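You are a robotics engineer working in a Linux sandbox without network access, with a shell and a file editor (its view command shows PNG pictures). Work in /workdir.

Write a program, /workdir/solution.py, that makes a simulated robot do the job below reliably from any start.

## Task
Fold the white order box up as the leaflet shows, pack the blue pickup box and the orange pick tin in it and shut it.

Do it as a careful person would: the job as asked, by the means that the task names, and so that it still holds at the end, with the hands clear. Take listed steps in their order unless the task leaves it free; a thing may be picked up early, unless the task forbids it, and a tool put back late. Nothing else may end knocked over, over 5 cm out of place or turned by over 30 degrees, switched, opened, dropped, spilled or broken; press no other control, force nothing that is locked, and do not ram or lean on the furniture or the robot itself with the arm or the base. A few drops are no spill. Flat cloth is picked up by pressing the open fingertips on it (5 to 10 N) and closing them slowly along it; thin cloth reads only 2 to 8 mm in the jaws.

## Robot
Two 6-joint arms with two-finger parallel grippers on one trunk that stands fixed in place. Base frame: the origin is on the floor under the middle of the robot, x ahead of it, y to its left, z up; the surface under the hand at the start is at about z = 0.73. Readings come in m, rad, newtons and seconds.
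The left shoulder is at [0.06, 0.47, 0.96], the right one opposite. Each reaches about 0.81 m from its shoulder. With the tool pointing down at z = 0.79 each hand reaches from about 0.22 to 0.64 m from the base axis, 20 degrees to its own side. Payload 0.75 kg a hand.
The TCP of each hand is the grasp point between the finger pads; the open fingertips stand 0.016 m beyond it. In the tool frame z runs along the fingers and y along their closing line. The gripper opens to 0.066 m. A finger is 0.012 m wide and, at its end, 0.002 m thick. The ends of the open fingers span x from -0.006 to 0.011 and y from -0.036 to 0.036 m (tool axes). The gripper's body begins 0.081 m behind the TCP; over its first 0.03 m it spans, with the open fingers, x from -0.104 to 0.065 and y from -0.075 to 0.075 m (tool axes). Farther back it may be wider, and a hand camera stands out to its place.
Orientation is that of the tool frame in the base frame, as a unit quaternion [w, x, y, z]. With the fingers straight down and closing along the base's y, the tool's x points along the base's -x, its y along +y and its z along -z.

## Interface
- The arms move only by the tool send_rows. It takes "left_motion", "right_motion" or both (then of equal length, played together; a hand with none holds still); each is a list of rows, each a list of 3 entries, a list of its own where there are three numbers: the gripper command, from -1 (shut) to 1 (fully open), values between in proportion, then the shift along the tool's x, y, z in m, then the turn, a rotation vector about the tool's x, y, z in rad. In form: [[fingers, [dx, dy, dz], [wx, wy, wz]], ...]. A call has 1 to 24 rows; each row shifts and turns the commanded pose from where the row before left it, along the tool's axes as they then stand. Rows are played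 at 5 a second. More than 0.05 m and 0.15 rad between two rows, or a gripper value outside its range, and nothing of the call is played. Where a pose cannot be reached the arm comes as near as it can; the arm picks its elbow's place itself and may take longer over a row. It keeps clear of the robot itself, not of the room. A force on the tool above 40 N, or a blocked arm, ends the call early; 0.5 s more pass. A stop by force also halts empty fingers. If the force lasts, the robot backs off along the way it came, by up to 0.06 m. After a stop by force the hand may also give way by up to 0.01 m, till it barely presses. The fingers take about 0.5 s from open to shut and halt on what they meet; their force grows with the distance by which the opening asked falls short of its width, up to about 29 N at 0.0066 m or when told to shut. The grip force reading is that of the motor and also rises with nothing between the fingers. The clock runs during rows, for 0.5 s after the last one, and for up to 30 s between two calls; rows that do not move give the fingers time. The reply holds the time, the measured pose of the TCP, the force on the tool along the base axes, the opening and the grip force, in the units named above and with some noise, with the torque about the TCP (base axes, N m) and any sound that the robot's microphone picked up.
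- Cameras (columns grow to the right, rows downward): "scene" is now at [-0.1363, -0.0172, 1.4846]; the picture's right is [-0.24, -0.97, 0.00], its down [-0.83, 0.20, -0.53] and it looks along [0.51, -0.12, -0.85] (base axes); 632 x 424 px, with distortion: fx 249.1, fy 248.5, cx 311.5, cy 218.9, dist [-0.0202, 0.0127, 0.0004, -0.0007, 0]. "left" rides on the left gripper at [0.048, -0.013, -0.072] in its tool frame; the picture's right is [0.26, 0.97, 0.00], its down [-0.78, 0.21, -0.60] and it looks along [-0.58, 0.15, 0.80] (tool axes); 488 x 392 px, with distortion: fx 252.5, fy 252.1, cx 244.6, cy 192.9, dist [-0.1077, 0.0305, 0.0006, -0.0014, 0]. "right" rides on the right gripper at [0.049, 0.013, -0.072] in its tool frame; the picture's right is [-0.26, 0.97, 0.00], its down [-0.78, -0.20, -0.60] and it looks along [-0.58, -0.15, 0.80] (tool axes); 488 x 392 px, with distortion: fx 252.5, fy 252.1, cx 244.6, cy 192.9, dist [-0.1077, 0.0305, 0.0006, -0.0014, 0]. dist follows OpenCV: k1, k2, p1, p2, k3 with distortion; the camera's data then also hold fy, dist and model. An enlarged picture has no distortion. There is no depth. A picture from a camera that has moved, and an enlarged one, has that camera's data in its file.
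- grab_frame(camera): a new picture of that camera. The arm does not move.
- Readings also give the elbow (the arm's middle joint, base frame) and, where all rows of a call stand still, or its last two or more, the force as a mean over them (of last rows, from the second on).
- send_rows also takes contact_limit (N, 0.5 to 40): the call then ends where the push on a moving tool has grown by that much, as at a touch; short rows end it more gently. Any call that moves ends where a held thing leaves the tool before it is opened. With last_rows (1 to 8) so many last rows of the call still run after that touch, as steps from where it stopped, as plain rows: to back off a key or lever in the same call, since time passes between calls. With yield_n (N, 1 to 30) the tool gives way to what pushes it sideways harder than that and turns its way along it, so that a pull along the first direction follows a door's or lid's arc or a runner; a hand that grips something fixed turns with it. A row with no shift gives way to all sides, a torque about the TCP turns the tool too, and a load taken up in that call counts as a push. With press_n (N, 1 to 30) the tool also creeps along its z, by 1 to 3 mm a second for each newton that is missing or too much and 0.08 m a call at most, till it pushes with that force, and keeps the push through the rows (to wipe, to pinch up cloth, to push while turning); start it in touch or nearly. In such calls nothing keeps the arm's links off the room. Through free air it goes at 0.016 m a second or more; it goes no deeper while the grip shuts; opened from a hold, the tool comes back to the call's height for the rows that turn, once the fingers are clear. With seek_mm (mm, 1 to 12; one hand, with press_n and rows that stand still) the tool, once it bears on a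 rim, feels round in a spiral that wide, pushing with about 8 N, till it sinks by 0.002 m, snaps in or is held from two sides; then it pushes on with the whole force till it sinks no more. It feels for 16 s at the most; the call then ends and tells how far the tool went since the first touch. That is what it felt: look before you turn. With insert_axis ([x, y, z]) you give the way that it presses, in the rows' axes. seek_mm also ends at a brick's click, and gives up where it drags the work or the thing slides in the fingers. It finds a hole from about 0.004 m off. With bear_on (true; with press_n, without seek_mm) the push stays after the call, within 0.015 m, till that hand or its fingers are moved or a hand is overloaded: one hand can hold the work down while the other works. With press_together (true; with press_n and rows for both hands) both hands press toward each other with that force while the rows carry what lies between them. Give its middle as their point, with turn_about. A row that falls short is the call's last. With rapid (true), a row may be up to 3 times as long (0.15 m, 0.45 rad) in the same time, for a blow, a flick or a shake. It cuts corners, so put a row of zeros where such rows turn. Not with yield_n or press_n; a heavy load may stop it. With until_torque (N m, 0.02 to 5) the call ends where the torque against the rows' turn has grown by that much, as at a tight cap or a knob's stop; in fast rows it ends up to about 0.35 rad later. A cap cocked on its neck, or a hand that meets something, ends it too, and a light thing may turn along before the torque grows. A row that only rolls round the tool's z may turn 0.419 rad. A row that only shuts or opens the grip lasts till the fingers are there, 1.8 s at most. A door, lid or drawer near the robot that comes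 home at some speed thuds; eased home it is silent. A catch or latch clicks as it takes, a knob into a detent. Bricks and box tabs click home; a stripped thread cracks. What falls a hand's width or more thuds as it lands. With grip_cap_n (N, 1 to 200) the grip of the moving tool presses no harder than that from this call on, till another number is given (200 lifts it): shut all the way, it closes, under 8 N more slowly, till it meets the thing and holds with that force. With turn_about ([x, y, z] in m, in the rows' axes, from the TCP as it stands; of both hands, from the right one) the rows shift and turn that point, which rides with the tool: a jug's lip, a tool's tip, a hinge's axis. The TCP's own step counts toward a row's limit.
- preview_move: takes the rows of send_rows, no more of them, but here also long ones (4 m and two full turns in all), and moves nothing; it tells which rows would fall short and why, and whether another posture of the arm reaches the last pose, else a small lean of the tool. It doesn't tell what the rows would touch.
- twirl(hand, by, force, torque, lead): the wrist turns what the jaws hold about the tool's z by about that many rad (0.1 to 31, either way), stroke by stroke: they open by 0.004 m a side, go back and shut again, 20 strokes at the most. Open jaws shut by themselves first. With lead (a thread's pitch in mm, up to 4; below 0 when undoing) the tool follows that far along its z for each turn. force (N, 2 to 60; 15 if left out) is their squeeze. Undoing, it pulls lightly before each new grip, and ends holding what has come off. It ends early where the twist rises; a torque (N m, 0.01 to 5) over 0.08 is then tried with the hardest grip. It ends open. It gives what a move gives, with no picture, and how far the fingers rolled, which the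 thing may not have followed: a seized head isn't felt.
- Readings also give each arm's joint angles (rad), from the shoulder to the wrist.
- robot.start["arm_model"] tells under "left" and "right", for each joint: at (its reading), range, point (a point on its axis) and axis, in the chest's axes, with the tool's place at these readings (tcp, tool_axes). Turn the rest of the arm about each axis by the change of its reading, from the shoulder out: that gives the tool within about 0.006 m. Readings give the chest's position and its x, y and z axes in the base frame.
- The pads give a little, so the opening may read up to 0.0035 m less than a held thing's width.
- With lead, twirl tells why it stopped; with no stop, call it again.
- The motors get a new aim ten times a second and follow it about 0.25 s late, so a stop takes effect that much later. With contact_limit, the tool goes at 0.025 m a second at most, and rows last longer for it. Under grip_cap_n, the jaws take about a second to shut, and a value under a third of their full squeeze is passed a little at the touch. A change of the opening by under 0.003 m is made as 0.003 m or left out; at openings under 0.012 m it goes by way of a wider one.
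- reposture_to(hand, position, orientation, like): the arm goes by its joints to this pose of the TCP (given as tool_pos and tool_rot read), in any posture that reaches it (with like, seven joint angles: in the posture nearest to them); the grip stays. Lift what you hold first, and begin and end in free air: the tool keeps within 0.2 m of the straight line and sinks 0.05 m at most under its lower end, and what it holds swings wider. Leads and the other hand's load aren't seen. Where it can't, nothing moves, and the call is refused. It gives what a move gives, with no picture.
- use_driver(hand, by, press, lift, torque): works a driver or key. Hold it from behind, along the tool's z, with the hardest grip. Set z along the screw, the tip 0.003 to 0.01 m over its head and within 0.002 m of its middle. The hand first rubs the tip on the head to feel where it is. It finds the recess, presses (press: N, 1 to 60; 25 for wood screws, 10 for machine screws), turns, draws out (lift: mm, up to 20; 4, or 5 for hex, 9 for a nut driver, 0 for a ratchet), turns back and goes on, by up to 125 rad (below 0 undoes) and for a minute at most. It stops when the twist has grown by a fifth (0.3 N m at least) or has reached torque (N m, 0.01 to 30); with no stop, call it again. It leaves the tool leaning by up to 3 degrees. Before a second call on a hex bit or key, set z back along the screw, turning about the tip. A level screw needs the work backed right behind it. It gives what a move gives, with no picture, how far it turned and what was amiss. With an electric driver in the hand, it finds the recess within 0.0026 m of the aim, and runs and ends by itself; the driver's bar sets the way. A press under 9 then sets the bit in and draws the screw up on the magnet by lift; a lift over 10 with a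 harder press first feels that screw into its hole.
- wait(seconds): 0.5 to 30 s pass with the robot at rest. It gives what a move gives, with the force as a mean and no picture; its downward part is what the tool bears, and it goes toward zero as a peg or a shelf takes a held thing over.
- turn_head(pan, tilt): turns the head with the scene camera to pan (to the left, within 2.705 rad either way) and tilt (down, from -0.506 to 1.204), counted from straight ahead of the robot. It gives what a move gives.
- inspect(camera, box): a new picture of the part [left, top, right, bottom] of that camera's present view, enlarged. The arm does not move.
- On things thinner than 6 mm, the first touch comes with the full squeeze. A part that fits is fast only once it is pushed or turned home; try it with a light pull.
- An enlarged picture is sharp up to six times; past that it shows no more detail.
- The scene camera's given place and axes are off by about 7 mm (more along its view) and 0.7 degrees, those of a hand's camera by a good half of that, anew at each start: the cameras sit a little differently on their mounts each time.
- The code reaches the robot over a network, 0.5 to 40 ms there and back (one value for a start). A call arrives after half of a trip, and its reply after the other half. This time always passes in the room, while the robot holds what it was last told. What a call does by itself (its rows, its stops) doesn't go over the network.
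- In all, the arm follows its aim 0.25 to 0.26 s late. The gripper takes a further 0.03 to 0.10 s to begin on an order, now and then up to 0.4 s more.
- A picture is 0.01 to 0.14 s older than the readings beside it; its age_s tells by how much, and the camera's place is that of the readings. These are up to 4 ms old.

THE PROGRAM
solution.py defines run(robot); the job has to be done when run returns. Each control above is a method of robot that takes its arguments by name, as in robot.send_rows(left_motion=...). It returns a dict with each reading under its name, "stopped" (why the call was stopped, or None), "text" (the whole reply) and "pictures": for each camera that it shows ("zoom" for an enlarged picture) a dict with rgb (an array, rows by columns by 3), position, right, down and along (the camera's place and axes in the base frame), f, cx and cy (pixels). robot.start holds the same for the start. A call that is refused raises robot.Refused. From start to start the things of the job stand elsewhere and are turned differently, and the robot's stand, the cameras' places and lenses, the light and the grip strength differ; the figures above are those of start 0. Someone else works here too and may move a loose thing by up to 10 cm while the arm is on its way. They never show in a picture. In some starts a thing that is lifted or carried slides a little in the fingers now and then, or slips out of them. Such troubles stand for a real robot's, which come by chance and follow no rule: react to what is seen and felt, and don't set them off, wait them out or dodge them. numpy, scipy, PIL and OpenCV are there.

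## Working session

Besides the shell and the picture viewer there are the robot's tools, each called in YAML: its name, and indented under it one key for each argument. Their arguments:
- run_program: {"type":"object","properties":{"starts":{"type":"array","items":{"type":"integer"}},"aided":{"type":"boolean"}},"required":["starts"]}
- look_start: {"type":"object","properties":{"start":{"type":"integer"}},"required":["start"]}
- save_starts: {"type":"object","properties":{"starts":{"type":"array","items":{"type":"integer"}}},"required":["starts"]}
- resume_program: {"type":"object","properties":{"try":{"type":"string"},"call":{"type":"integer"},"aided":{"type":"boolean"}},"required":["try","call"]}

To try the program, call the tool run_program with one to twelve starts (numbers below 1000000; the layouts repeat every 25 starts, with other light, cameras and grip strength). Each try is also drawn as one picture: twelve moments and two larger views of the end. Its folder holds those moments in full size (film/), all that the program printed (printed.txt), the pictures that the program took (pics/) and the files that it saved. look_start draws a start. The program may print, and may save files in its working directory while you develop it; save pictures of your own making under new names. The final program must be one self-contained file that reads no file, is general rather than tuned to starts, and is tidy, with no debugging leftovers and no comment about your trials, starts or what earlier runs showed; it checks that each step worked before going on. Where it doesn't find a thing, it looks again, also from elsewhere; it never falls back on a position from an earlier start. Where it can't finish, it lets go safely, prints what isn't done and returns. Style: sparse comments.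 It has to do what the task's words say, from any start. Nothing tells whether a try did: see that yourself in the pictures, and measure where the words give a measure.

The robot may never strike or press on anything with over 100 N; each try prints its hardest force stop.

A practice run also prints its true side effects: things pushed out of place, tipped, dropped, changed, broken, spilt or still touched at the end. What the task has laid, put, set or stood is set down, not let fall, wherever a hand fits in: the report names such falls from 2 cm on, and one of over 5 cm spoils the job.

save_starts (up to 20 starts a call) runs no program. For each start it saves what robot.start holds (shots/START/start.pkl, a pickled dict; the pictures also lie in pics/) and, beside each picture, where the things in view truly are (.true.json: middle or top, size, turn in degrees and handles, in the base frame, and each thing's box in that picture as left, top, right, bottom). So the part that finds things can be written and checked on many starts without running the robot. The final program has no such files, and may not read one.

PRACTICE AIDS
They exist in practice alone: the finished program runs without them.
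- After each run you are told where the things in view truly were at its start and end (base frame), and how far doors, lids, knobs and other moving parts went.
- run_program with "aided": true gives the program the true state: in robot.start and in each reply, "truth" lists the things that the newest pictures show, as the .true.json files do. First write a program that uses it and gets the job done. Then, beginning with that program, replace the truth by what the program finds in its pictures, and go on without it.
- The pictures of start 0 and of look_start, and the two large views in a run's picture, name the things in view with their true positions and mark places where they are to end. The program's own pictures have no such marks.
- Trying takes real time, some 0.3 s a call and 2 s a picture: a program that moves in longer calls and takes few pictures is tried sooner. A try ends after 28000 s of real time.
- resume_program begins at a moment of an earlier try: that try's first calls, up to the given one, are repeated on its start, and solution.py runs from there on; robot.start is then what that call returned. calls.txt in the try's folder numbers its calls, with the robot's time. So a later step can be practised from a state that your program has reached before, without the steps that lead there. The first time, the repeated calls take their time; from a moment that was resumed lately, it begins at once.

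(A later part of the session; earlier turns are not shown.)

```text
[25] 438 123 11  ERR -4 -2 0.5; cal 0.6 w66/66;
[83] calibrated446 128 11  ERR 4 4 0.6;
[88] 446 128 11 ;
[99] 436 121 12 ; engaged 50 [49, 1] w0/51; pried RS33 w0/51;
[119] 438 121 12 RS8; engaged 48 [47, 0] w50/0; pried LS32 w50/0;
[143] 438 122 12 LS7; engaged 46 [47, 0] w36/0; swept RS135 w35/0;
[177] 433 122 14 RS69; engaged 48 [48, 1] w0/37; swept LS134 w0/36;
[209] 440 125 17 LS68;
[222] 405 107 2 ;
[233] 398 106 -1 ; half RBE65 RS81 -2 w60/0; round RBE170 w14/0;
[254] 399 108 -1 RBE90; half LBE70 LS82 -2 w60/0; round LBE169 w14/0;
[275] 399 109 -1 LBE90; half RFE56 RS75 0 w0/60; round RFE171 w0/15;
[296] 400 109 -1 RFE92; half LFE64 LS86 2 w0/60; round LFE166 w0/16;
[317] 400 109 -1 LFE90; tipped LS92 FW41 w3/0;
[339] 400 100 -6 LS91 FW15; over FW91 WT65 IW14 w3/56; down FW90 WT98 IW58 LFE90 RFE90 w3/33; vice FW90 WT69 IW111 w3/9;   heard: click, click
 press 2 WT80 [91.0, 2.0, 47.0] w0/9;
[394] 403 98 -6 ; gripped ? L-2 LF1 w2/8; A BW90 L22 LF-1 w2/9; B ? L93 LF-15 4 8 w2/8;
[450] 344 14 -88 BW42 L44;
[471] 331 10 -89 BW41 L45; taken BW44 L54 LLW0 w2/66; in [-1, -2] [1, -1] w2/31; pinched RLW1 w2/2; rolled BW41 L54 LLW134 w2/2; in [0, 0] [-3, -2] w7/2; pinched LLW172 w6/2;
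[558] 333 8 -91 BW43 L46 LLW101; taken BW46 L51 RLW0 w64/2; in [2, -2] [-3, -3] w8/2; pinched LLW172 w7/2; rolled BW46 L51 RLW132 w8/2; (left the tool) w7/15; (left the tool) w7/9; in [-1, -1] [-1, 1] w7/9; pinched RLW172 w7/5;
[681] 338 13 -89 BW43 L46 LLW105 RLW102; in [-2, -2] [3, -4] w2/8; pinched RLW172 w2/8; folded BW40 L54 LF22 w2/8; folded BW41 L53 LF111 w2/8; folded BW41 L51 LF51 w2/8;
[762] 384 49 -8 BW36 L48 LF48;
[764] blue [0.25 1.  ] 1 1 -2 1 | 
[767] 384 49 -8 BW36 L49;
[774] blue [0.34 1.  ] 1 1 -2 1 | 0 1 -0 1 | held over put 
[794] blue [0.25 1.  ] -1 2 2 -1 | 
[797] 384 49 -8 BW36 L48;
[799] oran [0.41 0.94] 1 2 -1 -0 | 
[802] 384 49 -8 BW36 L48;
[809] oran [0.18 1.  ] 1 2 -1 -0 | -1 2 -1 0 | held over put 
[835] oran [0.45 1.  ] -0 1 0 -2 | 
[838] 385 48 -8 BW36 L49; lowered BW90 L61 LLW103 RLW103 LF49 w65/0; tuck 19 BW86 L75 LLW103 RLW103 LF99 w66/66; tuck 17 BW86 L76 LLW103 RLW103 LF109 w66/66; tuck 10 BW87 L83 LLW103 RLW103 LF109 w66/66; tuck 10 BW87 L84 LLW103 RLW103 LF91 w65/66; tuck 7 BW87 L88 LLW103 RLW103 LF90 w65/66;
[875] 384 42 -8 BW86 L96 LF78 !LF85-7;

start 53: the program ran to its end; ended at 944 s after 966 calls; force stops 0; side effects: none; picture: runs/087_start53/film.png
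truly, at the start (base frame, m): white order box middle [0.342, 0.038, 0.731], turned -3.0 degrees; blue pickup box middle [0.376, -0.282, 0.749], turned -42.0 degrees; white order box inside top [0.342, 0.04, 0.733], turned -3.0 degrees; orange pick tin middle [0.314, -0.343, 0.747], turned -50.0 degrees; order board middle [0.346, -0.311, 0.734], turned -45.0 degrees; white order box inner wall middle [0.333, -0.139, 0.731], turned to 0.0 degrees (shut 90.0, open 0.0); white order box wall top middle [0.334, -0.112, 0.731], turned to -0.0 degrees (shut 90.0, open 0.0); white order box front wall middle [0.336, -0.083, 0.731], turned to -0.0 degrees (shut 90.0, open 0.0); white order box left side middle [0.225, 0.044, 0.731], turned to 0.0 degrees (shut 90.0, open 0.0); white order box right front ear middle [0.452, -0.09, 0.731], turned to -0.0 degrees (shut 90.0, open 0.0); white order box left front ear middle [0.219, -0.078, 0.731], turned to -0.0 degrees (shut 90.0, open 0.0); white order box back wall middle [0.348, 0.16, 0.731], turned to -0.0 degrees (shut 90.0, open 0.0); white order box left back ear middle [0.232, 0.165, 0.731], turned to 0.0 degrees (shut 90.0, open 0.0); white order box right side middle [0.458, 0.032, 0.731], turned to 0.0 degrees (shut 90.0, open 0.0); white order box right back ear middle [0.464, 0.153, 0.731], turned to 0.0 degrees (shut 90.0, open 0.0); white order box lid middle [0.354, 0.276, 0.731], turned to 0.0 degrees (shut 90.0, open 0.0)
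truly, at the end (base frame, m): white order box middle [0.378, 0.012, 0.731], turned -10.0 degrees; order board middle [0.346, -0.311, 0.734], turned -45.0 degrees; white order box wall top middle [0.363, -0.08, 0.782], turned to 81.3 degrees (shut 90.0, open 0.0); white order box front wall middle [0.362, -0.083, 0.757], turned to 89.5 degrees (shut 90.0, open 0.0); white order box left front ear middle [0.301, -0.07, 0.757], turned to 89.6 degrees (shut 90.0, open 0.0); white order box inner wall middle [0.363, -0.076, 0.758], turned to 97.8 degrees (shut 90.0, open 0.0); white order box lid flap middle [0.364, -0.072, 0.754], turned to 85.4 degrees (shut 90.0, open 0.0); white order box lid middle [0.379, 0.019, 0.778], turned to 94.4 degrees (shut 90.0, open 0.0); white order box left side middle [0.288, 0.027, 0.757], turned to 89.6 degrees (shut 90.0, open 0.0); white order box left lid wing middle [0.297, 0.03, 0.759], turned to 102.7 degrees (shut 90.0, open 0.0); white order box right lid wing middle [0.461, 0.003, 0.759], turned to 102.7 degrees (shut 90.0, open 0.0); white order box right side middle [0.469, -0.003, 0.757], turned to 89.6 degrees (shut 90.0, open 0.0); yellow band t-shirt middle [0.655, 0.514, 0.765], its own corners (two of the hem, then the upper outer ends) [[0.651, 0.433, 0.732], [0.632, 0.509, 0.731], [0.753, 0.53, 0.731], [0.582, 0.453, 0.733]], the middle of its top edge [0.708, 0.606, 0.732], 17% lying open; white order box back wall middle [0.395, 0.108, 0.757], turned to 87.7 degrees (shut 90.0, open 0.0)
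truly, parts that move: white order box inner wall turns from 90 (shut) to 0 (open) degrees: 0 at the start, 0 to 110.5 on the way, 97.8 at the end; white order box wall top turns from 90 (shut) to 0 (open) degrees: -0 at the start, -0.1 to 98.1 on the way, 81.3 at the end; white order box front wall turns from 90 (shut) to 0 (open) degrees: -0 at the start, -0 to 90.6 on the way, 89.5 at the end; white order box left side turns from 90 (shut) to 0 (open) degrees: 0 at the start, 0 to 139.7 on the way, 89.6 at the end; white order box right front ear turns from 90 (shut) to 0 (open) degrees: -0 at the start, -1.5 to 169.2 on the way, 89.6 at the end; white order box left front ear turns from 90 (shut) to 0 (open) degrees: -0 at the start, -10.1 to 163.7 on the way, 89.6 at the end; white order box back wall turns from 90 (shut) to 0 (open) degrees: -0 at the start, -2.9 to 90.5 on the way, 87.7 at the end; white order box left back ear turns from 90 (shut) to 0 (open) degrees: 0 at the start, -10 to 168.2 on the way, 89.8 at the end
d340 41 -3 ;
[16] 440 125 9  ERR -3 0 0.7; cal 0.8 w66/66;
[74] calibrated440 127 9 ;
[79] 440 127 9 ; engaged 50 [49, 1] w0/52; pried RS0 w0/50;
[99] 440 127 9 RS2; engaged 50 [49, 1] w0/52; pried RS39 w0/50;
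[119] 441 127 8 RS11;
[130] 436 122 11 ; engaged 47 [46, 2] w51/0; pried LS33 w50/0;
[154] 435 123 11 LS7; engaged 45 [46, 0] w37/0; swept RS135 w35/0;
[188] 430 121 13 RS69; engaged 48 [47, 1] w0/38; swept LS129 w0/36;
[220] 441 122 17 LS64;
[231] 441 117 14 ; swept LS140 w0/36;
[259] 441 118 14 LS75;
[270] 419 106 2 ;
[281] 403 108 -1 ;
[292] 400 110 -2 ; half RBE66 RS79 -5 w60/0; round RBE168 w16/0;
[313] 400 110 -2 RBE90; half LBE78 LS84 -7 w60/0; round LBE168 w16/0;
[334] 400 113 -2 LBE89; half RFE59 RS79 0 w0/60; round RFE169 w0/15;
[355] 400 113 -2 RFE93; half LFE60 LS88 3 w0/60; round LFE164 w0/16;
[376] 400 113 -2 LFE88; tipped LS91 FW40 w3/0;
[398] 398 105 -6 LS90 FW15; over FW91 WT64 IW14 w3/57; down FW90 WT97 IW60 LFE90 RFE90 w3/33; vice FW90 WT70 IW110 w3/9;   heard: click, click
 press 2 WT81 [88.0, 0.0, 48.0] w0/9;
[453] 404 105 -7 ; gripped ? L-2 LF0 w2/8; A BW90 L21 LF-2 w2/10; B ? L88 LF-13 1 10 w3/8;
[511] 328 8 -88 BW40 L41; taken BW44 L54 LLW-0 w2/66; in [-1, -1] [2, 1] w2/30; pinched RLW1 w2/2; rolled BW43 L52 LLW134 w2/2; in [0, 0] [0, -1] w10/2; pinched LLW172 w6/2;
[598] 333 3 -91 BW41 L43 LLW92 !LLW99-7; taken BW45 L53 RLW0 w64/2; (left the tool) w15/2; in [2, 1] [0, -1] w8/2; pinched LLW172 w7/2; rolled BW45 L51 RLW131 w9/2; in [14, 13] [-13, 13] w7/9; pinched RLW68 w7/0; (left the tool) w6/15; (left the tool) w6/10; in [2, 0] [1, 0] w6/10; pinched RLW172 w6/6;
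[776] 337 9 -91 BW41 L42 LLW107 RLW102; in [-1, -1] [2, -1] w2/13; pinched RLW172 w2/7; folded BW39 L52 LF24 w2/6; folded BW40 L51 LF114 w2/6; folded BW40 L50 LF53 w2/6;
[859] 377 20 -9 BW33 L44 LF56;
[861] blue [0.38 1.  ] -2 4 -1 -1 | 
[864] 377 20 -9 BW33 L43;
[871] blue [0.22 1.  ] -2 4 -1 -1 | -4 2 -1 -1 | held over put 
[891] blue [0.26 1.  ] -2 2 0 -0 | 
[894] 378 22 -9 BW34 L43;
[896] oran [0.32 1.  ] -4 3 0 -1 | 
[899] 378 22 -9 BW34 L43;
[906] oran [0.25 1.  ] -4 3 0 -1 | -4 2 -0 -0 | held over put 
[926] oran [0.38 1.  ] -2 1 2 1 | 
[929] 378 22 -9 BW33 L43; lowered BW90 L58 LLW103 RLW103 LF58 w65/0; tuck 19 BW86 L74 LLW103 RLW103 LF104 w65/66; tuck 17 BW86 L76 LLW103 RLW103 LF117 w66/66; tuck 10 BW86 L82 LLW103 RLW103 LF117 w66/66; tuck 10 BW87 L83 LLW103 RLW103 LF92 w65/66; tuck 7 BW87 L88 LLW103 RLW103 LF90 w65/66;
[966] 377 16 -9 BW86 L96 LF90 !LF85+5;

start 54: the program ran to its end; ended at 916 s after 913 calls; force stops 0; side effects: none; picture: runs/087_start54/film.png
truly, at the start (base frame, m): white order box middle [0.418, 0.097, 0.731], turned 10.0 degrees; blue pickup box middle [0.538, -0.286, 0.749], turned -108.0 degrees; white order box inside top [0.418, 0.098, 0.733], turned 10.0 degrees; orange pick tin middle [0.457, -0.255, 0.747], turned -116.0 degrees; order board middle [0.499, -0.271, 0.734], turned -111.0 degrees; white order box left side middle [0.303, 0.076, 0.731], turned to 0.0 degrees (shut 90.0, open 0.0); white order box left back ear middle [0.282, 0.196, 0.731], turned to 0.0 degrees (shut 90.0, open 0.0); white order box back wall middle [0.397, 0.217, 0.731], turned to -0.0 degrees (shut 90.0, open 0.0); white order box left front ear middle [0.324, -0.044, 0.731], turned to -0.0 degrees (shut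 90.0, open 0.0); white order box inner wall middle [0.449, -0.079, 0.731], turned to 0.0 degrees (shut 90.0, open 0.0); white order box front wall middle [0.439, -0.023, 0.731], turned to -0.0 degrees (shut 90.0, open 0.0); white order box wall top middle [0.444, -0.051, 0.731], turned to -0.0 degrees (shut 90.0, open 0.0); white order box right side middle [0.533, 0.117, 0.731], turned to 0.0 degrees (shut 90.0, open 0.0); white order box left lid wing middle [0.271, 0.316, 0.731], turned to 0.0 degrees (shut 90.0, open 0.0); white order box right back ear middle [0.511, 0.236, 0.731], turned to 0.0 degrees (shut 90.0, open 0.0); white order box lid middle [0.376, 0.331, 0.731], turned to 0.0 degrees (shut 90.0, open 0.0)
truly, at the end (base frame, m): white order box middle [0.377, 0.023, 0.731], turned -9.0 degrees; white order box wall top middle [0.363, -0.069, 0.782], turned to 80.6 degrees (shut 90.0, open 0.0); white order box front wall middle [0.362, -0.073, 0.757], turned to 89.5 degrees (shut 90.0, open 0.0); order board middle [0.499, -0.271, 0.734], turned -111.0 degrees; white order box left front ear middle [0.301, -0.06, 0.757], turned to 89.6 degrees (shut 90.0, open 0.0); white order box inner wall middle [0.363, -0.065, 0.758], turned to 98.4 degrees (shut 90.0, open 0.0); white order box lid flap middle [0.364, -0.061, 0.754], turned to 85.6 degrees (shut 90.0, open 0.0); white order box lid middle [0.378, 0.03, 0.778], turned to 94.2 degrees (shut 90.0, open 0.0); white order box left side middle [0.286, 0.037, 0.757], turned to 89.6 degrees (shut 90.0, open 0.0); white order box left lid wing middle [0.296, 0.04, 0.759], turned to 102.7 degrees (shut 90.0, open 0.0); white order box right lid wing middle [0.459, 0.015, 0.759], turned to 102.6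 degrees (shut 90.0, open 0.0); white order box right side middle [0.467, 0.01, 0.757], turned to 89.6 degrees (shut 90.0, open 0.0); white order box back wall middle [0.391, 0.12, 0.757], turned to 87.8 degrees (shut 90.0, open 0.0)
truly, parts that move: white order box left side turns from 90 (shut) to 0 (open) degrees: 0 at the start, 0 to 135 on the way, 89.6 at the end; white order box left back ear turns from 90 (shut) to 0 (open) degrees: 0 at the start, -1.4 to 165.7 on the way, 90 at the end; white order box back wall turns from 90 (shut) to 0 (open) degrees: -0 at the start, -2.8 to 90.5 on the way, 87.8 at the end; white order box left front ear turns from 90 (shut) to 0 (open) degrees: -0 at the start, -1.4 to 163.8 on the way, 89.6 at the end; white order box inner wall turns from 90 (shut) to 0 (open) degrees: 0 at the start, 0 to 110 on the way, 98.4 at the end; white order box front wall turns from 90 (shut) to 0 (open) degrees: -0 at the start, -0 to 90.5 on the way, 89.5 at the end; white order box wall top turns from 90 (shut) to 0 (open) degrees: -0 at the start, -0.1 to 98.5 on the way, 80.6 at the end; white order box right side turns from 90 (shut) to 0 (open) degrees: 0 at the start, 0 to 134.6 on the way, 89.6 at the end
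 -7 -0.4;
[75] 431 108 12 ; engaged 50 [49, 0] w0/52; pried RS34 w0/52;
[95] 432 108 12 RS8; engaged 48 [48, 0] w51/0; pried LS24 w50/0;
[119] 432 107 12 LS4; engaged 46 [45, 0] w50/0; pried LS29 w50/0;
[143] 432 107 12 LS6; engaged 46 [48, 1] w37/0; swept RS135 w36/0;
[177] 426 106 14 RS68; engaged 48 [48, 0] w0/38; swept LS135 w0/37;
[209] 432 108 17 LS68;
[220] 420 107 4 ;
[231] 408 108 0 ;
[242] 402 108 -1 ; half RBE64 RS78 -1 w60/0; round RBE171 w16/0;
[263] 403 109 -1 RBE91;
[274] 399 109 -2 ; half LBE70 LS82 -2 w60/0; round LBE166 w16/0;
[295] 399 109 -2 LBE88; half RFE52 RS76 2 w0/60; round RFE172 w0/14;
[316] 399 109 -2 RFE92; half LFE62 LS84 4 w0/60; round LFE164 w0/16;
[337] 400 109 -2 LFE89; tipped LS92 FW41 w3/0;
[359] 399 102 -6 LS90 FW15; over FW90 WT63 IW13 w3/57; down FW90 WT98 IW59 LFE90 RFE90 w3/33; vice FW90 WT70 IW110 w3/9;   heard: click, click
 press 2 WT81 [89.0, 1.0, 44.0] w0/9;
[414] 406 98 -7 ; gripped ? L-2 LF0 w2/9; A BW90 L21 LF-0 w2/9; B ? L90 LF-15 4 6 w2/9;
[468] 338 9 -88 BW39 L42; taken BW49 L49 LLW0 w2/66; in [1, 1] [3, 0] w2/30; pinched RLW1 w2/2; rolled BW45 L50 LLW134 w2/3; (left the tool) w24/2; (left the tool) w17/2; (left the tool) w9/2; in [0, 2] [1, 2] w9/2; pinched LLW172 w6/2;
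[561] 346 5 -90 BW41 L42 LLW103;
[582] 333 7 -91 BW41 L41;[0.7, 0.5, 0.6] taken BW43 L55 RLW0 w64/2; (left the tool) w15/2; in [3, -1] [-1, -1] w7/2; pinched LLW172 w7/2; rolled BW43 L53 RLW136 w7/2; (left the tool) w7/24; (left the tool) w7/16; (left the tool) w7/14; (left the tool) w7/10; (left the tool) w7/11; (left the tool) w7/8; in [2, 4] [-2, 3] w7/8; pinched RLW172 w7/5;
[713] 335 7 -87 BW41 L44 LLW106 RLW103; in [-1, 0] [3, -1] w2/8; pinched RLW172 w2/7; folded BW44 L48 LF24 w2/7; folded BW44 L49 LF113 w2/7; folded BW44 L48 LF53 w2/7;
[796] 376 28 -9 BW35 L44 LF54;
[798] blue [0.25 1.  ] 2 1 -2 -1 | 
[801] 375 28 -9 BW35 L43;
[810] blue [0.32 1.  ] 2 1 -2 -1 | -1 2 -2 -0 | held over put 
[832] blue [0.2 1. ] 2 2 -2 -0 | 
[835] 375 28 -9 BW35 L44;
[837] oran [0.38 1.  ] -0 2 -1 -1 | 
[840] 375 28 -9 BW35 L43;
[849] oran [0.14 1.  ] -0 2 -1 -1 | -1 2 -1 -0 | held over put 
[873] oran [0.44 1.  ] -1 1 2 1 | 
[876] 375 28 -9 BW35 L43; lowered BW90 L61 LLW103 RLW103 LF55 w65/0; tuck 19 BW85 L74 LLW103 RLW103 LF106 w66/66; tuck 17 BW86 L76 LLW103 RLW103 LF116 w66/66; tuck 10 BW86 L82 LLW103 RLW103 LF116 w66/66; tuck 10 BW87 L84 LLW103 RLW103 LF91 w65/66; tuck 7 BW87 L87 LLW103 RLW103 LF90 w65/66;
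[913] 374 20 -9 BW88 L94 LF72 !LF86-13;

start 59: the program ran to its end; ended at 879 s after 903 calls; force stops 0; side effects: none; picture: runs/087_start59/film.png
truly, at the start (base frame, m): white order box middle [0.464, 0.083, 0.731], turned -8.0 degrees; blue pickup box middle [0.602, -0.294, 0.749], turned -150.0 degrees; white order box inside top [0.465, 0.085, 0.733], turned -8.0 degrees; orange pick tin middle [0.563, -0.217, 0.747], turned -158.0 degrees; white order box left side middle [0.349, 0.099, 0.731], turned to 0.0 degrees (shut 90.0, open 0.0); white order box left front ear middle [0.332, -0.022, 0.731], turned to -0.0 degrees (shut 90.0, open 0.0); white order box left back ear middle [0.365, 0.219, 0.731], turned to 0.0 degrees (shut 90.0, open 0.0); white order box front wall middle [0.448, -0.038, 0.731], turned to -0.0 degrees (shut 90.0, open 0.0); white order box wall top middle [0.444, -0.066, 0.731], turned to -0.0 degrees (shut 90.0, open 0.0); white order box back wall middle [0.481, 0.204, 0.731], turned to -0.0 degrees (shut 90.0, open 0.0); white order box inner wall middle [0.44, -0.093, 0.731], turned to 0.0 degrees (shut 90.0, open 0.0); white order box left lid wing middle [0.392, 0.337, 0.731], turned to 0.0 degrees (shut 90.0, open 0.0); white order box right side middle [0.58, 0.067, 0.731], turned to 0.0 degrees (shut 90.0, open 0.0); white order box lid middle [0.497, 0.319, 0.731], turned to 0.0 degrees (shut 90.0, open 0.0); white order box right front ear middle [0.563, -0.054, 0.731], turned to -0.0 degrees (shut 90.0, open 0.0)
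truly, at the end (base frame, m): white order box middle [0.385, 0.018, 0.731], turned -9.0 degrees; white order box wall top middle [0.37, -0.074, 0.782], turned to 80.7 degrees (shut 90.0, open 0.0); white order box front wall middle [0.37, -0.078, 0.757], turned to 89.5 degrees (shut 90.0, open 0.0); white order box inner wall middle [0.371, -0.071, 0.758], turned to 98.4 degrees (shut 90.0, open 0.0); white order box lid flap middle [0.372, -0.066, 0.754], turned to 85.4 degrees (shut 90.0, open 0.0); order board middle [0.583, -0.257, 0.734], turned -153.0 degrees; white order box lid middle [0.386, 0.025, 0.778], turned to 94.4 degrees (shut 90.0, open 0.0); white order box left side middle [0.295, 0.033, 0.757], turned to 89.6 degrees (shut 90.0, open 0.0); white order box left lid wing middle [0.304, 0.035, 0.759], turned to 102.6 degrees (shut 90.0, open 0.0); white order box right lid wing middle [0.468, 0.009, 0.759], turned to 102.6 degrees (shut 90.0, open 0.0); white order box right side middle [0.476, 0.003, 0.757], turned to 89.6 degrees (shut 90.0, open 0.0); white order box back wall middle [0.401, 0.114, 0.757], turned to 87.7 degrees (shut 90.0, open 0.0)
truly, parts that move: white order box left side turns from 90 (shut) to 0 (open) degrees: 0 at the start, 0 to 135.7 on the way, 89.6 at the end; white order box left front ear turns from 90 (shut) to 0 (open) degrees: -0 at the start, -2 to 166.4 on the way, 89.6 at the end; white order box left back ear turns from 90 (shut) to 0 (open) degrees: 0 at the start, -2 to 166.7 on the way, 89.8 at the end; white order box front wall turns from 90 (shut) to 0 (open) degrees: -0 at the start, -0 to 90.6 on the way, 89.5 at the end; white order box wall top turns from 90 (shut) to 0 (open) degrees: -0 at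 the start, -0.1 to 98.2 on the way, 80.7 at the end; white order box back wall turns from 90 (shut) to 0 (open) degrees: -0 at the start, -3 to 90.5 on the way, 87.7 at the end; white order box inner wall turns from 90 (shut) to 0 (open) degrees: 0 at the start, 0 to 110.2 on the way, 98.4 at the end; white order box left lid wing turns from 90 (shut) to 0 (open) degrees: 0 at the start, 0 to 172 on the way, 102.6 at the end

[5] found459 82 -7  ERR -6 -2 0.8;
[16] 433 120 8  ERR -6 -3 0.3;
[25] 436 124 11  ERR -6 -3 0.5; cal 0.5 w66/66;
[81] calibrated435 126 10  ERR -7 -0 -0.2;
[86] 435 126 10 ; engaged 50 [50, 1] w0/52; pried RS33 w0/52;
[106] 436 127 10 RS7; engaged 48 [48, 1] w52/0; pried LS22 w52/0;
[128] 436 126 10 LS4; engaged 46 [44, 2] w50/0; pried LS37 w50/0;
[152] 438 126 10 LS9; engaged 46 [46, 2] w36/0; swept RS135 w35/0;
[186] 431 125 12 RS69; engaged 47 [46, 1] w0/37; swept LS136 w0/35;
[218] 437 125 15 LS68;
[229] 418 110 2 ;
[240] 400 107 -1 ; half RBE68 RS78 -6 w60/0; round RBE169 w16/0;
[261] 400 108 -1 RBE89; half LBE75 LS82 -5 w60/0; round LBE167 w16/0;
[282] 400 108 -1 LBE89; half RFE55 RS78 -1 w0/60; round RFE169 w0/16;
[303] 401 108 -1 RFE91; half LFE67 LS86 -3 w0/60; round LFE166 w0/16;
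[324] 401 107 -1 LFE90;
[335] 397 108 -2 ; tipped LS92 FW41 w3/0;
[357] 397 102 -6 LS91 FW16; over FW91 WT64 IW14 w3/56; down FW90 WT97 IW60 LFE90 RFE90 w3/34; vice FW90 WT70 IW110 w3/9;   heard: click, click
 press 2 WT80 [92.0, 2.0, 46.0] w0/9;
[412] 402 98 -7 ; gripped ? L-1 LF0 w2/8; A BW90 L20 LF0 w2/9; B ? L97 LF-15 2 8 w2/8;
[468] 342 15 -87 BW42 L48;
[489] 330 10 -89 BW42 L48; taken BW45 L52 LLW0 w2/64; in [0, -3] [1, 0] w2/30; pinched RLW1 w2/2; rolled BW45 L50 LLW134 w2/3; in [2, -1] [-1, -3] w11/2; pinched LLW172 w6/2;
[576] 333 6 -91 BW42 L51 LLW102; taken BW43 L55 RLW-0 w64/2; in [0, 0] [-1, -2] w10/2; pinched LLW172 w6/2; rolled BW34 L59 RLW130 w7/2; (left the tool) w6/24; (left the tool) w6/9; in [-1, 2] [0, 2] w6/9; pinched RLW170 w6/9;
[707] 336 -0 -89 BW42 L52 LLW105 RLW104; (left the tool) w2/13; in [-1, 1] [2, 0] w2/10; pinched RLW172 w2/7; folded BW43 L49 LF24 w2/7; folded BW42 L50 LF114 w2/7; folded BW41 L50 LF52 w2/7;
[792] 379 28 -9 BW34 L50 LF53;
[794] blue [0.25 1.  ] 7 -1 -6 -2 | 
[797] 379 28 -9 BW34 L50;
[804] blue [0.15 1.  ] 7 -1 -6 -2 | 2 1 -3 0 | held over put 
[826] blue [0.31 1.  ] 0 1 -1 0 | 
[829] 379 28 -9 BW34 L50;
[831] oran [0.36 1.  ] 3 2 -3 -0 | 
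[834] 379 28 -9 BW34 L50;
[841] oran [0.22 1.  ] 3 2 -3 -0 | 1 1 -1 -1 | held over put 
[863] oran [0.3 1. ] 2 1 -2 -0 | 
[866] 379 28 -9 BW34 L50; lowered BW90 L60 LLW103 RLW103 LF54 w65/0; tuck 19 BW86 L75 LLW103 RLW103 LF107 w66/66; tuck 17 BW86 L76 LLW103 RLW103 LF116 w66/66; tuck 10 BW86 L82 LLW103 RLW103 LF116 w66/66; tuck 10 BW87 L84 LLW103 RLW103 LF91 w65/66; tuck 7 BW87 L88 LLW103 RLW103 LF90 w65/66;
[903] 379 20 -9 BW86 L96 LF71 !LF85-14;

start 61: the program ran to its end; ended at 928 s after 986 calls; force stops 0; side effects: none; picture: runs/087_start61/film.png
truly, at the start (base frame, m): white order box middle [0.395, 0.106, 0.731], turned 29.0 degrees; blue pickup box middle [0.658, -0.183, 0.749], turned -162.0 degrees; white order box inside top [0.394, 0.107, 0.733], turned 29.0 degrees; orange pick tin middle [0.636, -0.099, 0.747], turned -170.0 degrees; white order box back wall middle [0.336, 0.213, 0.731], turned to -0.0 degrees (shut 90.0, open 0.0); white order box right back ear middle [0.439, 0.268, 0.731], turned to 0.0 degrees (shut 90.0, open 0.0); white order box right side middle [0.497, 0.162, 0.731], turned to 0.0 degrees (shut 90.0, open 0.0); white order box left back ear middle [0.234, 0.156, 0.731], turned to 0.0 degrees (shut 90.0, open 0.0); white order box left side middle [0.293, 0.05, 0.731], turned to 0.0 degrees (shut 90.0, open 0.0); white order box lid middle [0.28, 0.315, 0.731], turned to 0.0 degrees (shut 90.0, open 0.0); white order box right lid wing middle [0.372, 0.369, 0.731], turned to 0.0 degrees (shut 90.0, open 0.0); white order box front wall middle [0.453, -0.001, 0.731], turned to -0.0 degrees (shut 90.0, open 0.0); white order box left lid wing middle [0.185, 0.266, 0.731], turned to 0.0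 degrees (shut 90.0, open 0.0); white order box right front ear middle [0.556, 0.054, 0.731], turned to -0.0 degrees (shut 90.0, open 0.0); white order box wall top middle [0.467, -0.026, 0.731], turned to -0.0 degrees (shut 90.0, open 0.0); white order box left front ear middle [0.351, -0.058, 0.731], turned to -0.0 degrees (shut 90.0, open 0.0)
truly, at the end (base frame, m): white order box middle [0.393, 0.031, 0.731], turned -9.0 degrees; yellow band t-shirt middle [0.276, 0.65, 0.765], its own corners (two of the hem, then the upper outer ends) [[0.33, 0.59, 0.732], [0.264, 0.63, 0.731], [0.334, 0.731, 0.731], [0.268, 0.555, 0.733]], the middle of its top edge [0.248, 0.752, 0.732], 17% lying open; white order box wall top middle [0.378, -0.061, 0.782], turned to 81.2 degrees (shut 90.0, open 0.0); white order box front wall middle [0.378, -0.064, 0.757], turned to 89.5 degrees (shut 90.0, open 0.0); white order box left front ear middle [0.317, -0.051, 0.757], turned to 89.6 degrees (shut 90.0, open 0.0); white order box inner wall middle [0.379, -0.057, 0.758], turned to 98.0 degrees (shut 90.0, open 0.0); white order box lid flap middle [0.38, -0.053, 0.754], turned to 85.4 degrees (shut 90.0, open 0.0); white order box lid middle [0.394, 0.038, 0.778], turned to 94.4 degrees (shut 90.0, open 0.0); white order box left side middle [0.302, 0.045, 0.757], turned to 89.6 degrees (shut 90.0, open 0.0); white order box left lid wing middle [0.312, 0.048, 0.759], turned to 102.5 degrees (shut 90.0, open 0.0); white order box right lid wing middle [0.475, 0.023, 0.759], turned to 102.5 degrees (shut 90.0, open 0.0); white order box right side middle [0.483, 0.018, 0.757], turned to 89.6 degrees (shut 90.0, open 0.0); order box leaflet middle [0.682, 0.381, 0.863], turned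 -61.0 degrees; white order box back wall middle [0.407, 0.128, 0.757], turned to 87.7 degrees (shut 90.0, open 0.0); order board middle [0.647, -0.146, 0.734], turned -164.0 degrees
truly, parts that move: white order box back wall turns from 90 (shut) to 0 (open) degrees: -0 at the start, -3.8 to 90.5 on the way, 87.7 at the end; white order box right back ear turns from 90 (shut) to 0 (open) degrees: 0 at the start, -1.7 to 167.6 on the way, 89.8 at the end; white order box right side turns from 90 (shut) to 0 (open) degrees: 0 at the start, 0 to 135.3 on the way, 89.6 at the end; white order box left back ear turns from 90 (shut) to 0 (open) degrees: 0 at the start, -12 to 166.1 on the way, 89.7 at the end; white order box left side turns from 90 (shut) to 0 (open) degrees: 0 at the start, 0 to 140.8 on the way, 89.6 at the end; white order box lid turns from 90 (shut) to 0 (open) degrees: 0 at the start, -3.1 to 99.3 on the way, 94.4 at the end; white order box right lid wing turns from 90 (shut) to 0 (open) degrees: 0 at the start, -1.3 to 172 on the way, 102.5 at the end; white order box front wall turns from 90 (shut) to 0 (open) degrees: -0 at the start, -0 to 90.5 on the way, 89.5 at the end
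 0.6 w66/66;
[83] calibrated440 116 14  ERR -4 -4 -0.4;
[88] 441 116 14 ; engaged 50 [49, 1] w0/52; pried RS32 w0/52;
[108] 441 116 15 RS7; engaged 48 [48, 0] w52/0; pried LS31 w50/0;
[132] 441 116 14 LS7; engaged 46 [47, 0] w37/0; swept RS135 w36/0;
[166] 437 116 17 RS71;
[177] 435 119 13 ; engaged 48 [48, 1] w0/37; swept LS130 w0/36;
[209] 443 123 16 LS65;
[220] 437 118 13 ; swept LS141 w0/36;
[248] 438 119 13 LS75;
[259] 407 107 1 ;
[270] 399 109 -1 ; half RBE60 RS79 0 w60/0; round RBE168 w16/0;
[291] 399 109 -1 RBE87; half LBE70 LS84 -2 w60/0; round LBE166 w15/0;
[312] 400 110 -2 LBE87; half RFE52 RS81 1 w0/60; round RFE164 w0/16;
[333] 402 110 -0 RFE92;
[344] 396 108 -2 ; half LFE60 LS87 4 w0/60; round LFE165 w0/16;
[365] 395 108 -2 LFE90 !LFE86+4; tipped LS92 FW40 w3/0;
[387] 397 102 -6 LS90 FW15; over FW90 WT65 IW14 w3/56; down FW89 WT97 IW62 LFE90 RFE90 w3/33; vice FW90 WT70 IW110 w3/9;   heard: click, click
 press 2 WT81 [94.0, 1.0, 46.0] w0/9;
[442] 404 99 -5 ; gripped ? L-1 LF-1 w2/8; A BW90 L23 LF1 w2/9; B ? L99 LF-15 2 6 w2/8;
[496] 345 14 -87 BW41 L49;[0.7, 0.5, 0.7]
[517] 333 8 -90 BW40 L48;[0.7, 0.5, 0.7] taken BW43 L55 LLW1 w2/66; in [0, -2] [1, 1] w2/30; pinched RLW0 w2/2; rolled BW41 L55 LLW135 w2/2; (left the tool) w24/2; (left the tool) w10/2; in [0, 1] [1, 2] w10/2; pinched LLW172 w5/2;
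[608] 335 8 -91 BW41 L51 LLW100; taken BW44 L54 RLW0 w64/2; in [0, -1] [-4, -2] w14/2; pinched LLW172 w7/2; rolled BW40 L56 RLW134 w7/2; in [-5, -4] [10, -9] w7/34; pinched RLW86 w7/34; (left the tool) w6/24; (left the tool) w6/15; (left the tool) w6/13; in [0, 0] [2, -2] w6/10; pinched RLW172 w6/6;
[776] 338 10 -89 BW43 L51 LLW105 RLW102; in [-2, -2] [1, -4] w2/8; pinched RLW172 w2/8; folded BW41 L53 LF21 w2/8; folded BW42 L53 LF111 w2/8; folded BW41 L51 LF52 w2/8;
[867] 385 36 -9 BW37 L48 LF52;
[869] blue [0.45 1.  ] 3 3 -0 1 | 
[872] 385 36 -9 BW37 L48;
[879] blue [0.38 1.  ] 3 3 -0 1 | 4 2 -4 0 | held over put 
[907] blue [0.44 0.75] 1 2 2 1 | 
[912] 386 37 -9 BW36 L48;
[914] oran [0.4 1. ] 4 2 -3 -1 | 
[917] 386 37 -9 BW36 L49;
[924] oran [0.22 1.  ] 4 2 -3 -1 | -1 1 -0 0 | held over put 
[946] oran [0.52 1.  ] 3 1 -2 2 | 
[949] 387 37 -9 BW35 L49; lowered BW90 L62 LLW103 RLW103 LF53 w66/0; tuck 19 BW86 L76 LLW103 RLW103 LF104 w66/66; tuck 17 BW86 L77 LLW103 RLW103 LF109 w66/66; tuck 10 BW87 L83 LLW102 RLW102 LF109 w66/66; tuck 10 BW87 L85 LLW102 RLW102 LF91 w65/66; tuck 7 BW87 L89 LLW102 RLW102 LF90 w65/66;
[986] 389 31 -9 BW87 L95 LF70 !LF85-16;

start 64: the program ran to its end; ended at 879 s after 907 calls; force stops 0; side effects: none; picture: runs/087_start64/film.png
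truly, at the start (base frame, m): white order box middle [0.416, 0.069, 0.731], turned -7.0 degrees; blue pickup box middle [0.453, -0.248, 0.749], turned 21.0 degrees; white order box inside top [0.416, 0.07, 0.733], turned -7.0 degrees; orange pick tin middle [0.48, -0.331, 0.747], turned 13.0 degrees; order board middle [0.466, -0.288, 0.734], turned 18.0 degrees; white order box left side middle [0.3, 0.082, 0.731], turned to 0.0 degrees (shut 90.0, open 0.0); white order box inner wall middle [0.396, -0.108, 0.731], turned to 0.0 degrees (shut 90.0, open 0.0); white order box left back ear middle [0.314, 0.202, 0.731], turned to 0.0 degrees (shut 90.0, open 0.0); white order box wall top middle [0.399, -0.08, 0.731], turned to -0.0 degrees (shut 90.0, open 0.0); white order box back wall middle [0.43, 0.19, 0.731], turned to -0.0 degrees (shut 90.0, open 0.0); white order box front wall middle [0.402, -0.052, 0.731], turned to -0.0 degrees (shut 90.0, open 0.0); white order box left front ear middle [0.286, -0.04, 0.731], turned to -0.0 degrees (shut 90.0, open 0.0); white order box right side middle [0.532, 0.055, 0.731], turned to 0.0 degrees (shut 90.0, open 0.0); white order box left lid wing middle [0.338, 0.321, 0.731], turned to 0.0 degrees (shut 90.0, open 0.0); white order box right front ear middle [0.518, -0.066, 0.731], turned to -0.0 degrees (shut 90.0, open 0.0); white order box right back ear middle [0.546, 0.176, 0.731], turned to 0.0 degrees (shut 90.0, open 0.0)
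truly, at the end (base frame, m): order board middle [0.466, -0.288, 0.734], turned 18.0 degrees; white order box wall top middle [0.363, -0.055, 0.782], turned to 87.2 degrees (shut 90.0, open 0.0); white order box front wall middle [0.363, -0.058, 0.757], turned to 89.4 degrees (shut 90.0, open 0.0); white order box left front ear middle [0.302, -0.044, 0.757], turned to 89.6 degrees (shut 90.0, open 0.0); white order box inner wall middle [0.364, -0.051, 0.757], turned to 92.0 degrees (shut 90.0, open 0.0); white order box lid flap middle [0.365, -0.047, 0.754], turned to 85.4 degrees (shut 90.0, open 0.0); white order box lid middle [0.38, 0.044, 0.778], turned to 94.4 degrees (shut 90.0, open 0.0); white order box left side middle [0.289, 0.053, 0.757], turned to 89.6 degrees (shut 90.0, open 0.0); white order box left lid wing middle [0.298, 0.055, 0.759], turned to 102.7 degrees (shut 90.0, open 0.0); white order box right lid wing middle [0.461, 0.027, 0.759], turned to 102.6 degrees (shut 90.0, open 0.0); white order box right side middle [0.47, 0.021, 0.757], turned to 89.6 degrees (shut 90.0, open 0.0); white order box back wall middle [0.396, 0.133, 0.757], turned to 87.7 degrees (shut 90.0, open 0.0)
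truly, parts that move: white order box left side turns from 90 (shut) to 0 (open) degrees: 0 at the start, 0 to 141.5 on the way, 89.6 at the end; white order box inner wall turns from 90 (shut) to 0 (open) degrees: 0 at the start, 0 to 110.2 on the way, 92 at the end; white order box left back ear turns from 90 (shut) to 0 (open) degrees: 0 at the start, -13.7 to 168.1 on the way, 89.6 at the end; white order box wall top turns from 90 (shut) to 0 (open) degrees: -0 at the start, -0.1 to 98.4 on the way, 87.2 at the end; white order box back wall turns from 90 (shut) to 0 (open) degrees: -0 at the start, -3.9 to 90.5 on the way, 87.7 at the end; white order box front wall turns from 90 (shut) to 0 (open) degrees: -0 at the start, -0 to 90.6 on the way, 89.4 at the end; white order box left front ear turns from 90 (shut) to 0 (open) degrees: -0 at the start, -13.7 to 166.6 on the way, 89.6 at the end; white order box right side turns from 90 (shut) to 0 (open) degrees: 0 at the start, 0 to 134.7 on the way, 89.6 at the end

[5] found420 70 -7  ERR 4 -1 -0.6;
[14] 442 119 9  ERR 4 -1 -0.5; cal 0.6 w66/66;
[72] calibrated438 124 11  ERR 0 4 0.8;
[77] 438 124 11 ; engaged 50 [49, 1] w0/52; pried RS33 w0/52;
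[97] 440 125 10 RS8; engaged 48 [49, 1] w52/0; pried LS31 w50/0;
[121] 440 125 10 LS6; engaged 46 [47, 2] w36/0; swept RS135 w35/0;
[155] 436 126 13 RS69; engaged 48 [48, 1] w0/36; swept LS132 w0/35;
[187] 446 128 16 LS66;
[198] 439 121 14 ; swept LS142 w0/36;
[226] 440 121 14 LS76;
[237] 414 108 2 ;
[248] 404 108 -1 ;
[259] 399 109 -1 ; half RBE64 RS81 -3 w60/0; round RBE167 w16/0;
[280] 399 109 -1 RBE87; half LBE69 LS83 -1 w60/0; round LBE168 w16/0;
[301] 400 110 -1 LBE88; half RFE61 RS76 -1 w0/60; round RFE171 w0/14;
[322] 400 110 -1 RFE94; half LFE64 LS87 1 w0/60; round LFE167 w0/16;
[343] 401 110 -1 LFE90;
[354] 395 109 -2 ; tipped LS92 FW40 w3/0;
[376] 393 100 -8 LS91 FW15; over FW91 WT64 IW14 w3/57; down FW90 WT98 IW57 LFE90 RFE92 w3/34; vice FW90 WT70 IW110 w3/9; press 0 WT77 [90.0, 3.0, 47.0] w0/9;   heard: click, click

[437] 402 98 -8 ; gripped ? L-1 LF0 w2/9; A BW90 L21 LF1 w2/9; B ? L100 LF-14 1 8 w2/9;
[493] 339 14 -88 BW43 L50; taken BW42 L55 LLW0 w2/66; in [-2, -2] [0, -1] w2/30; pinched RLW1 w2/2; rolled BW45 L51 LLW135 w2/2; (left the tool) w12/2; in [0, 1] [1, 1] w10/2; pinched LLW172 w5/2;
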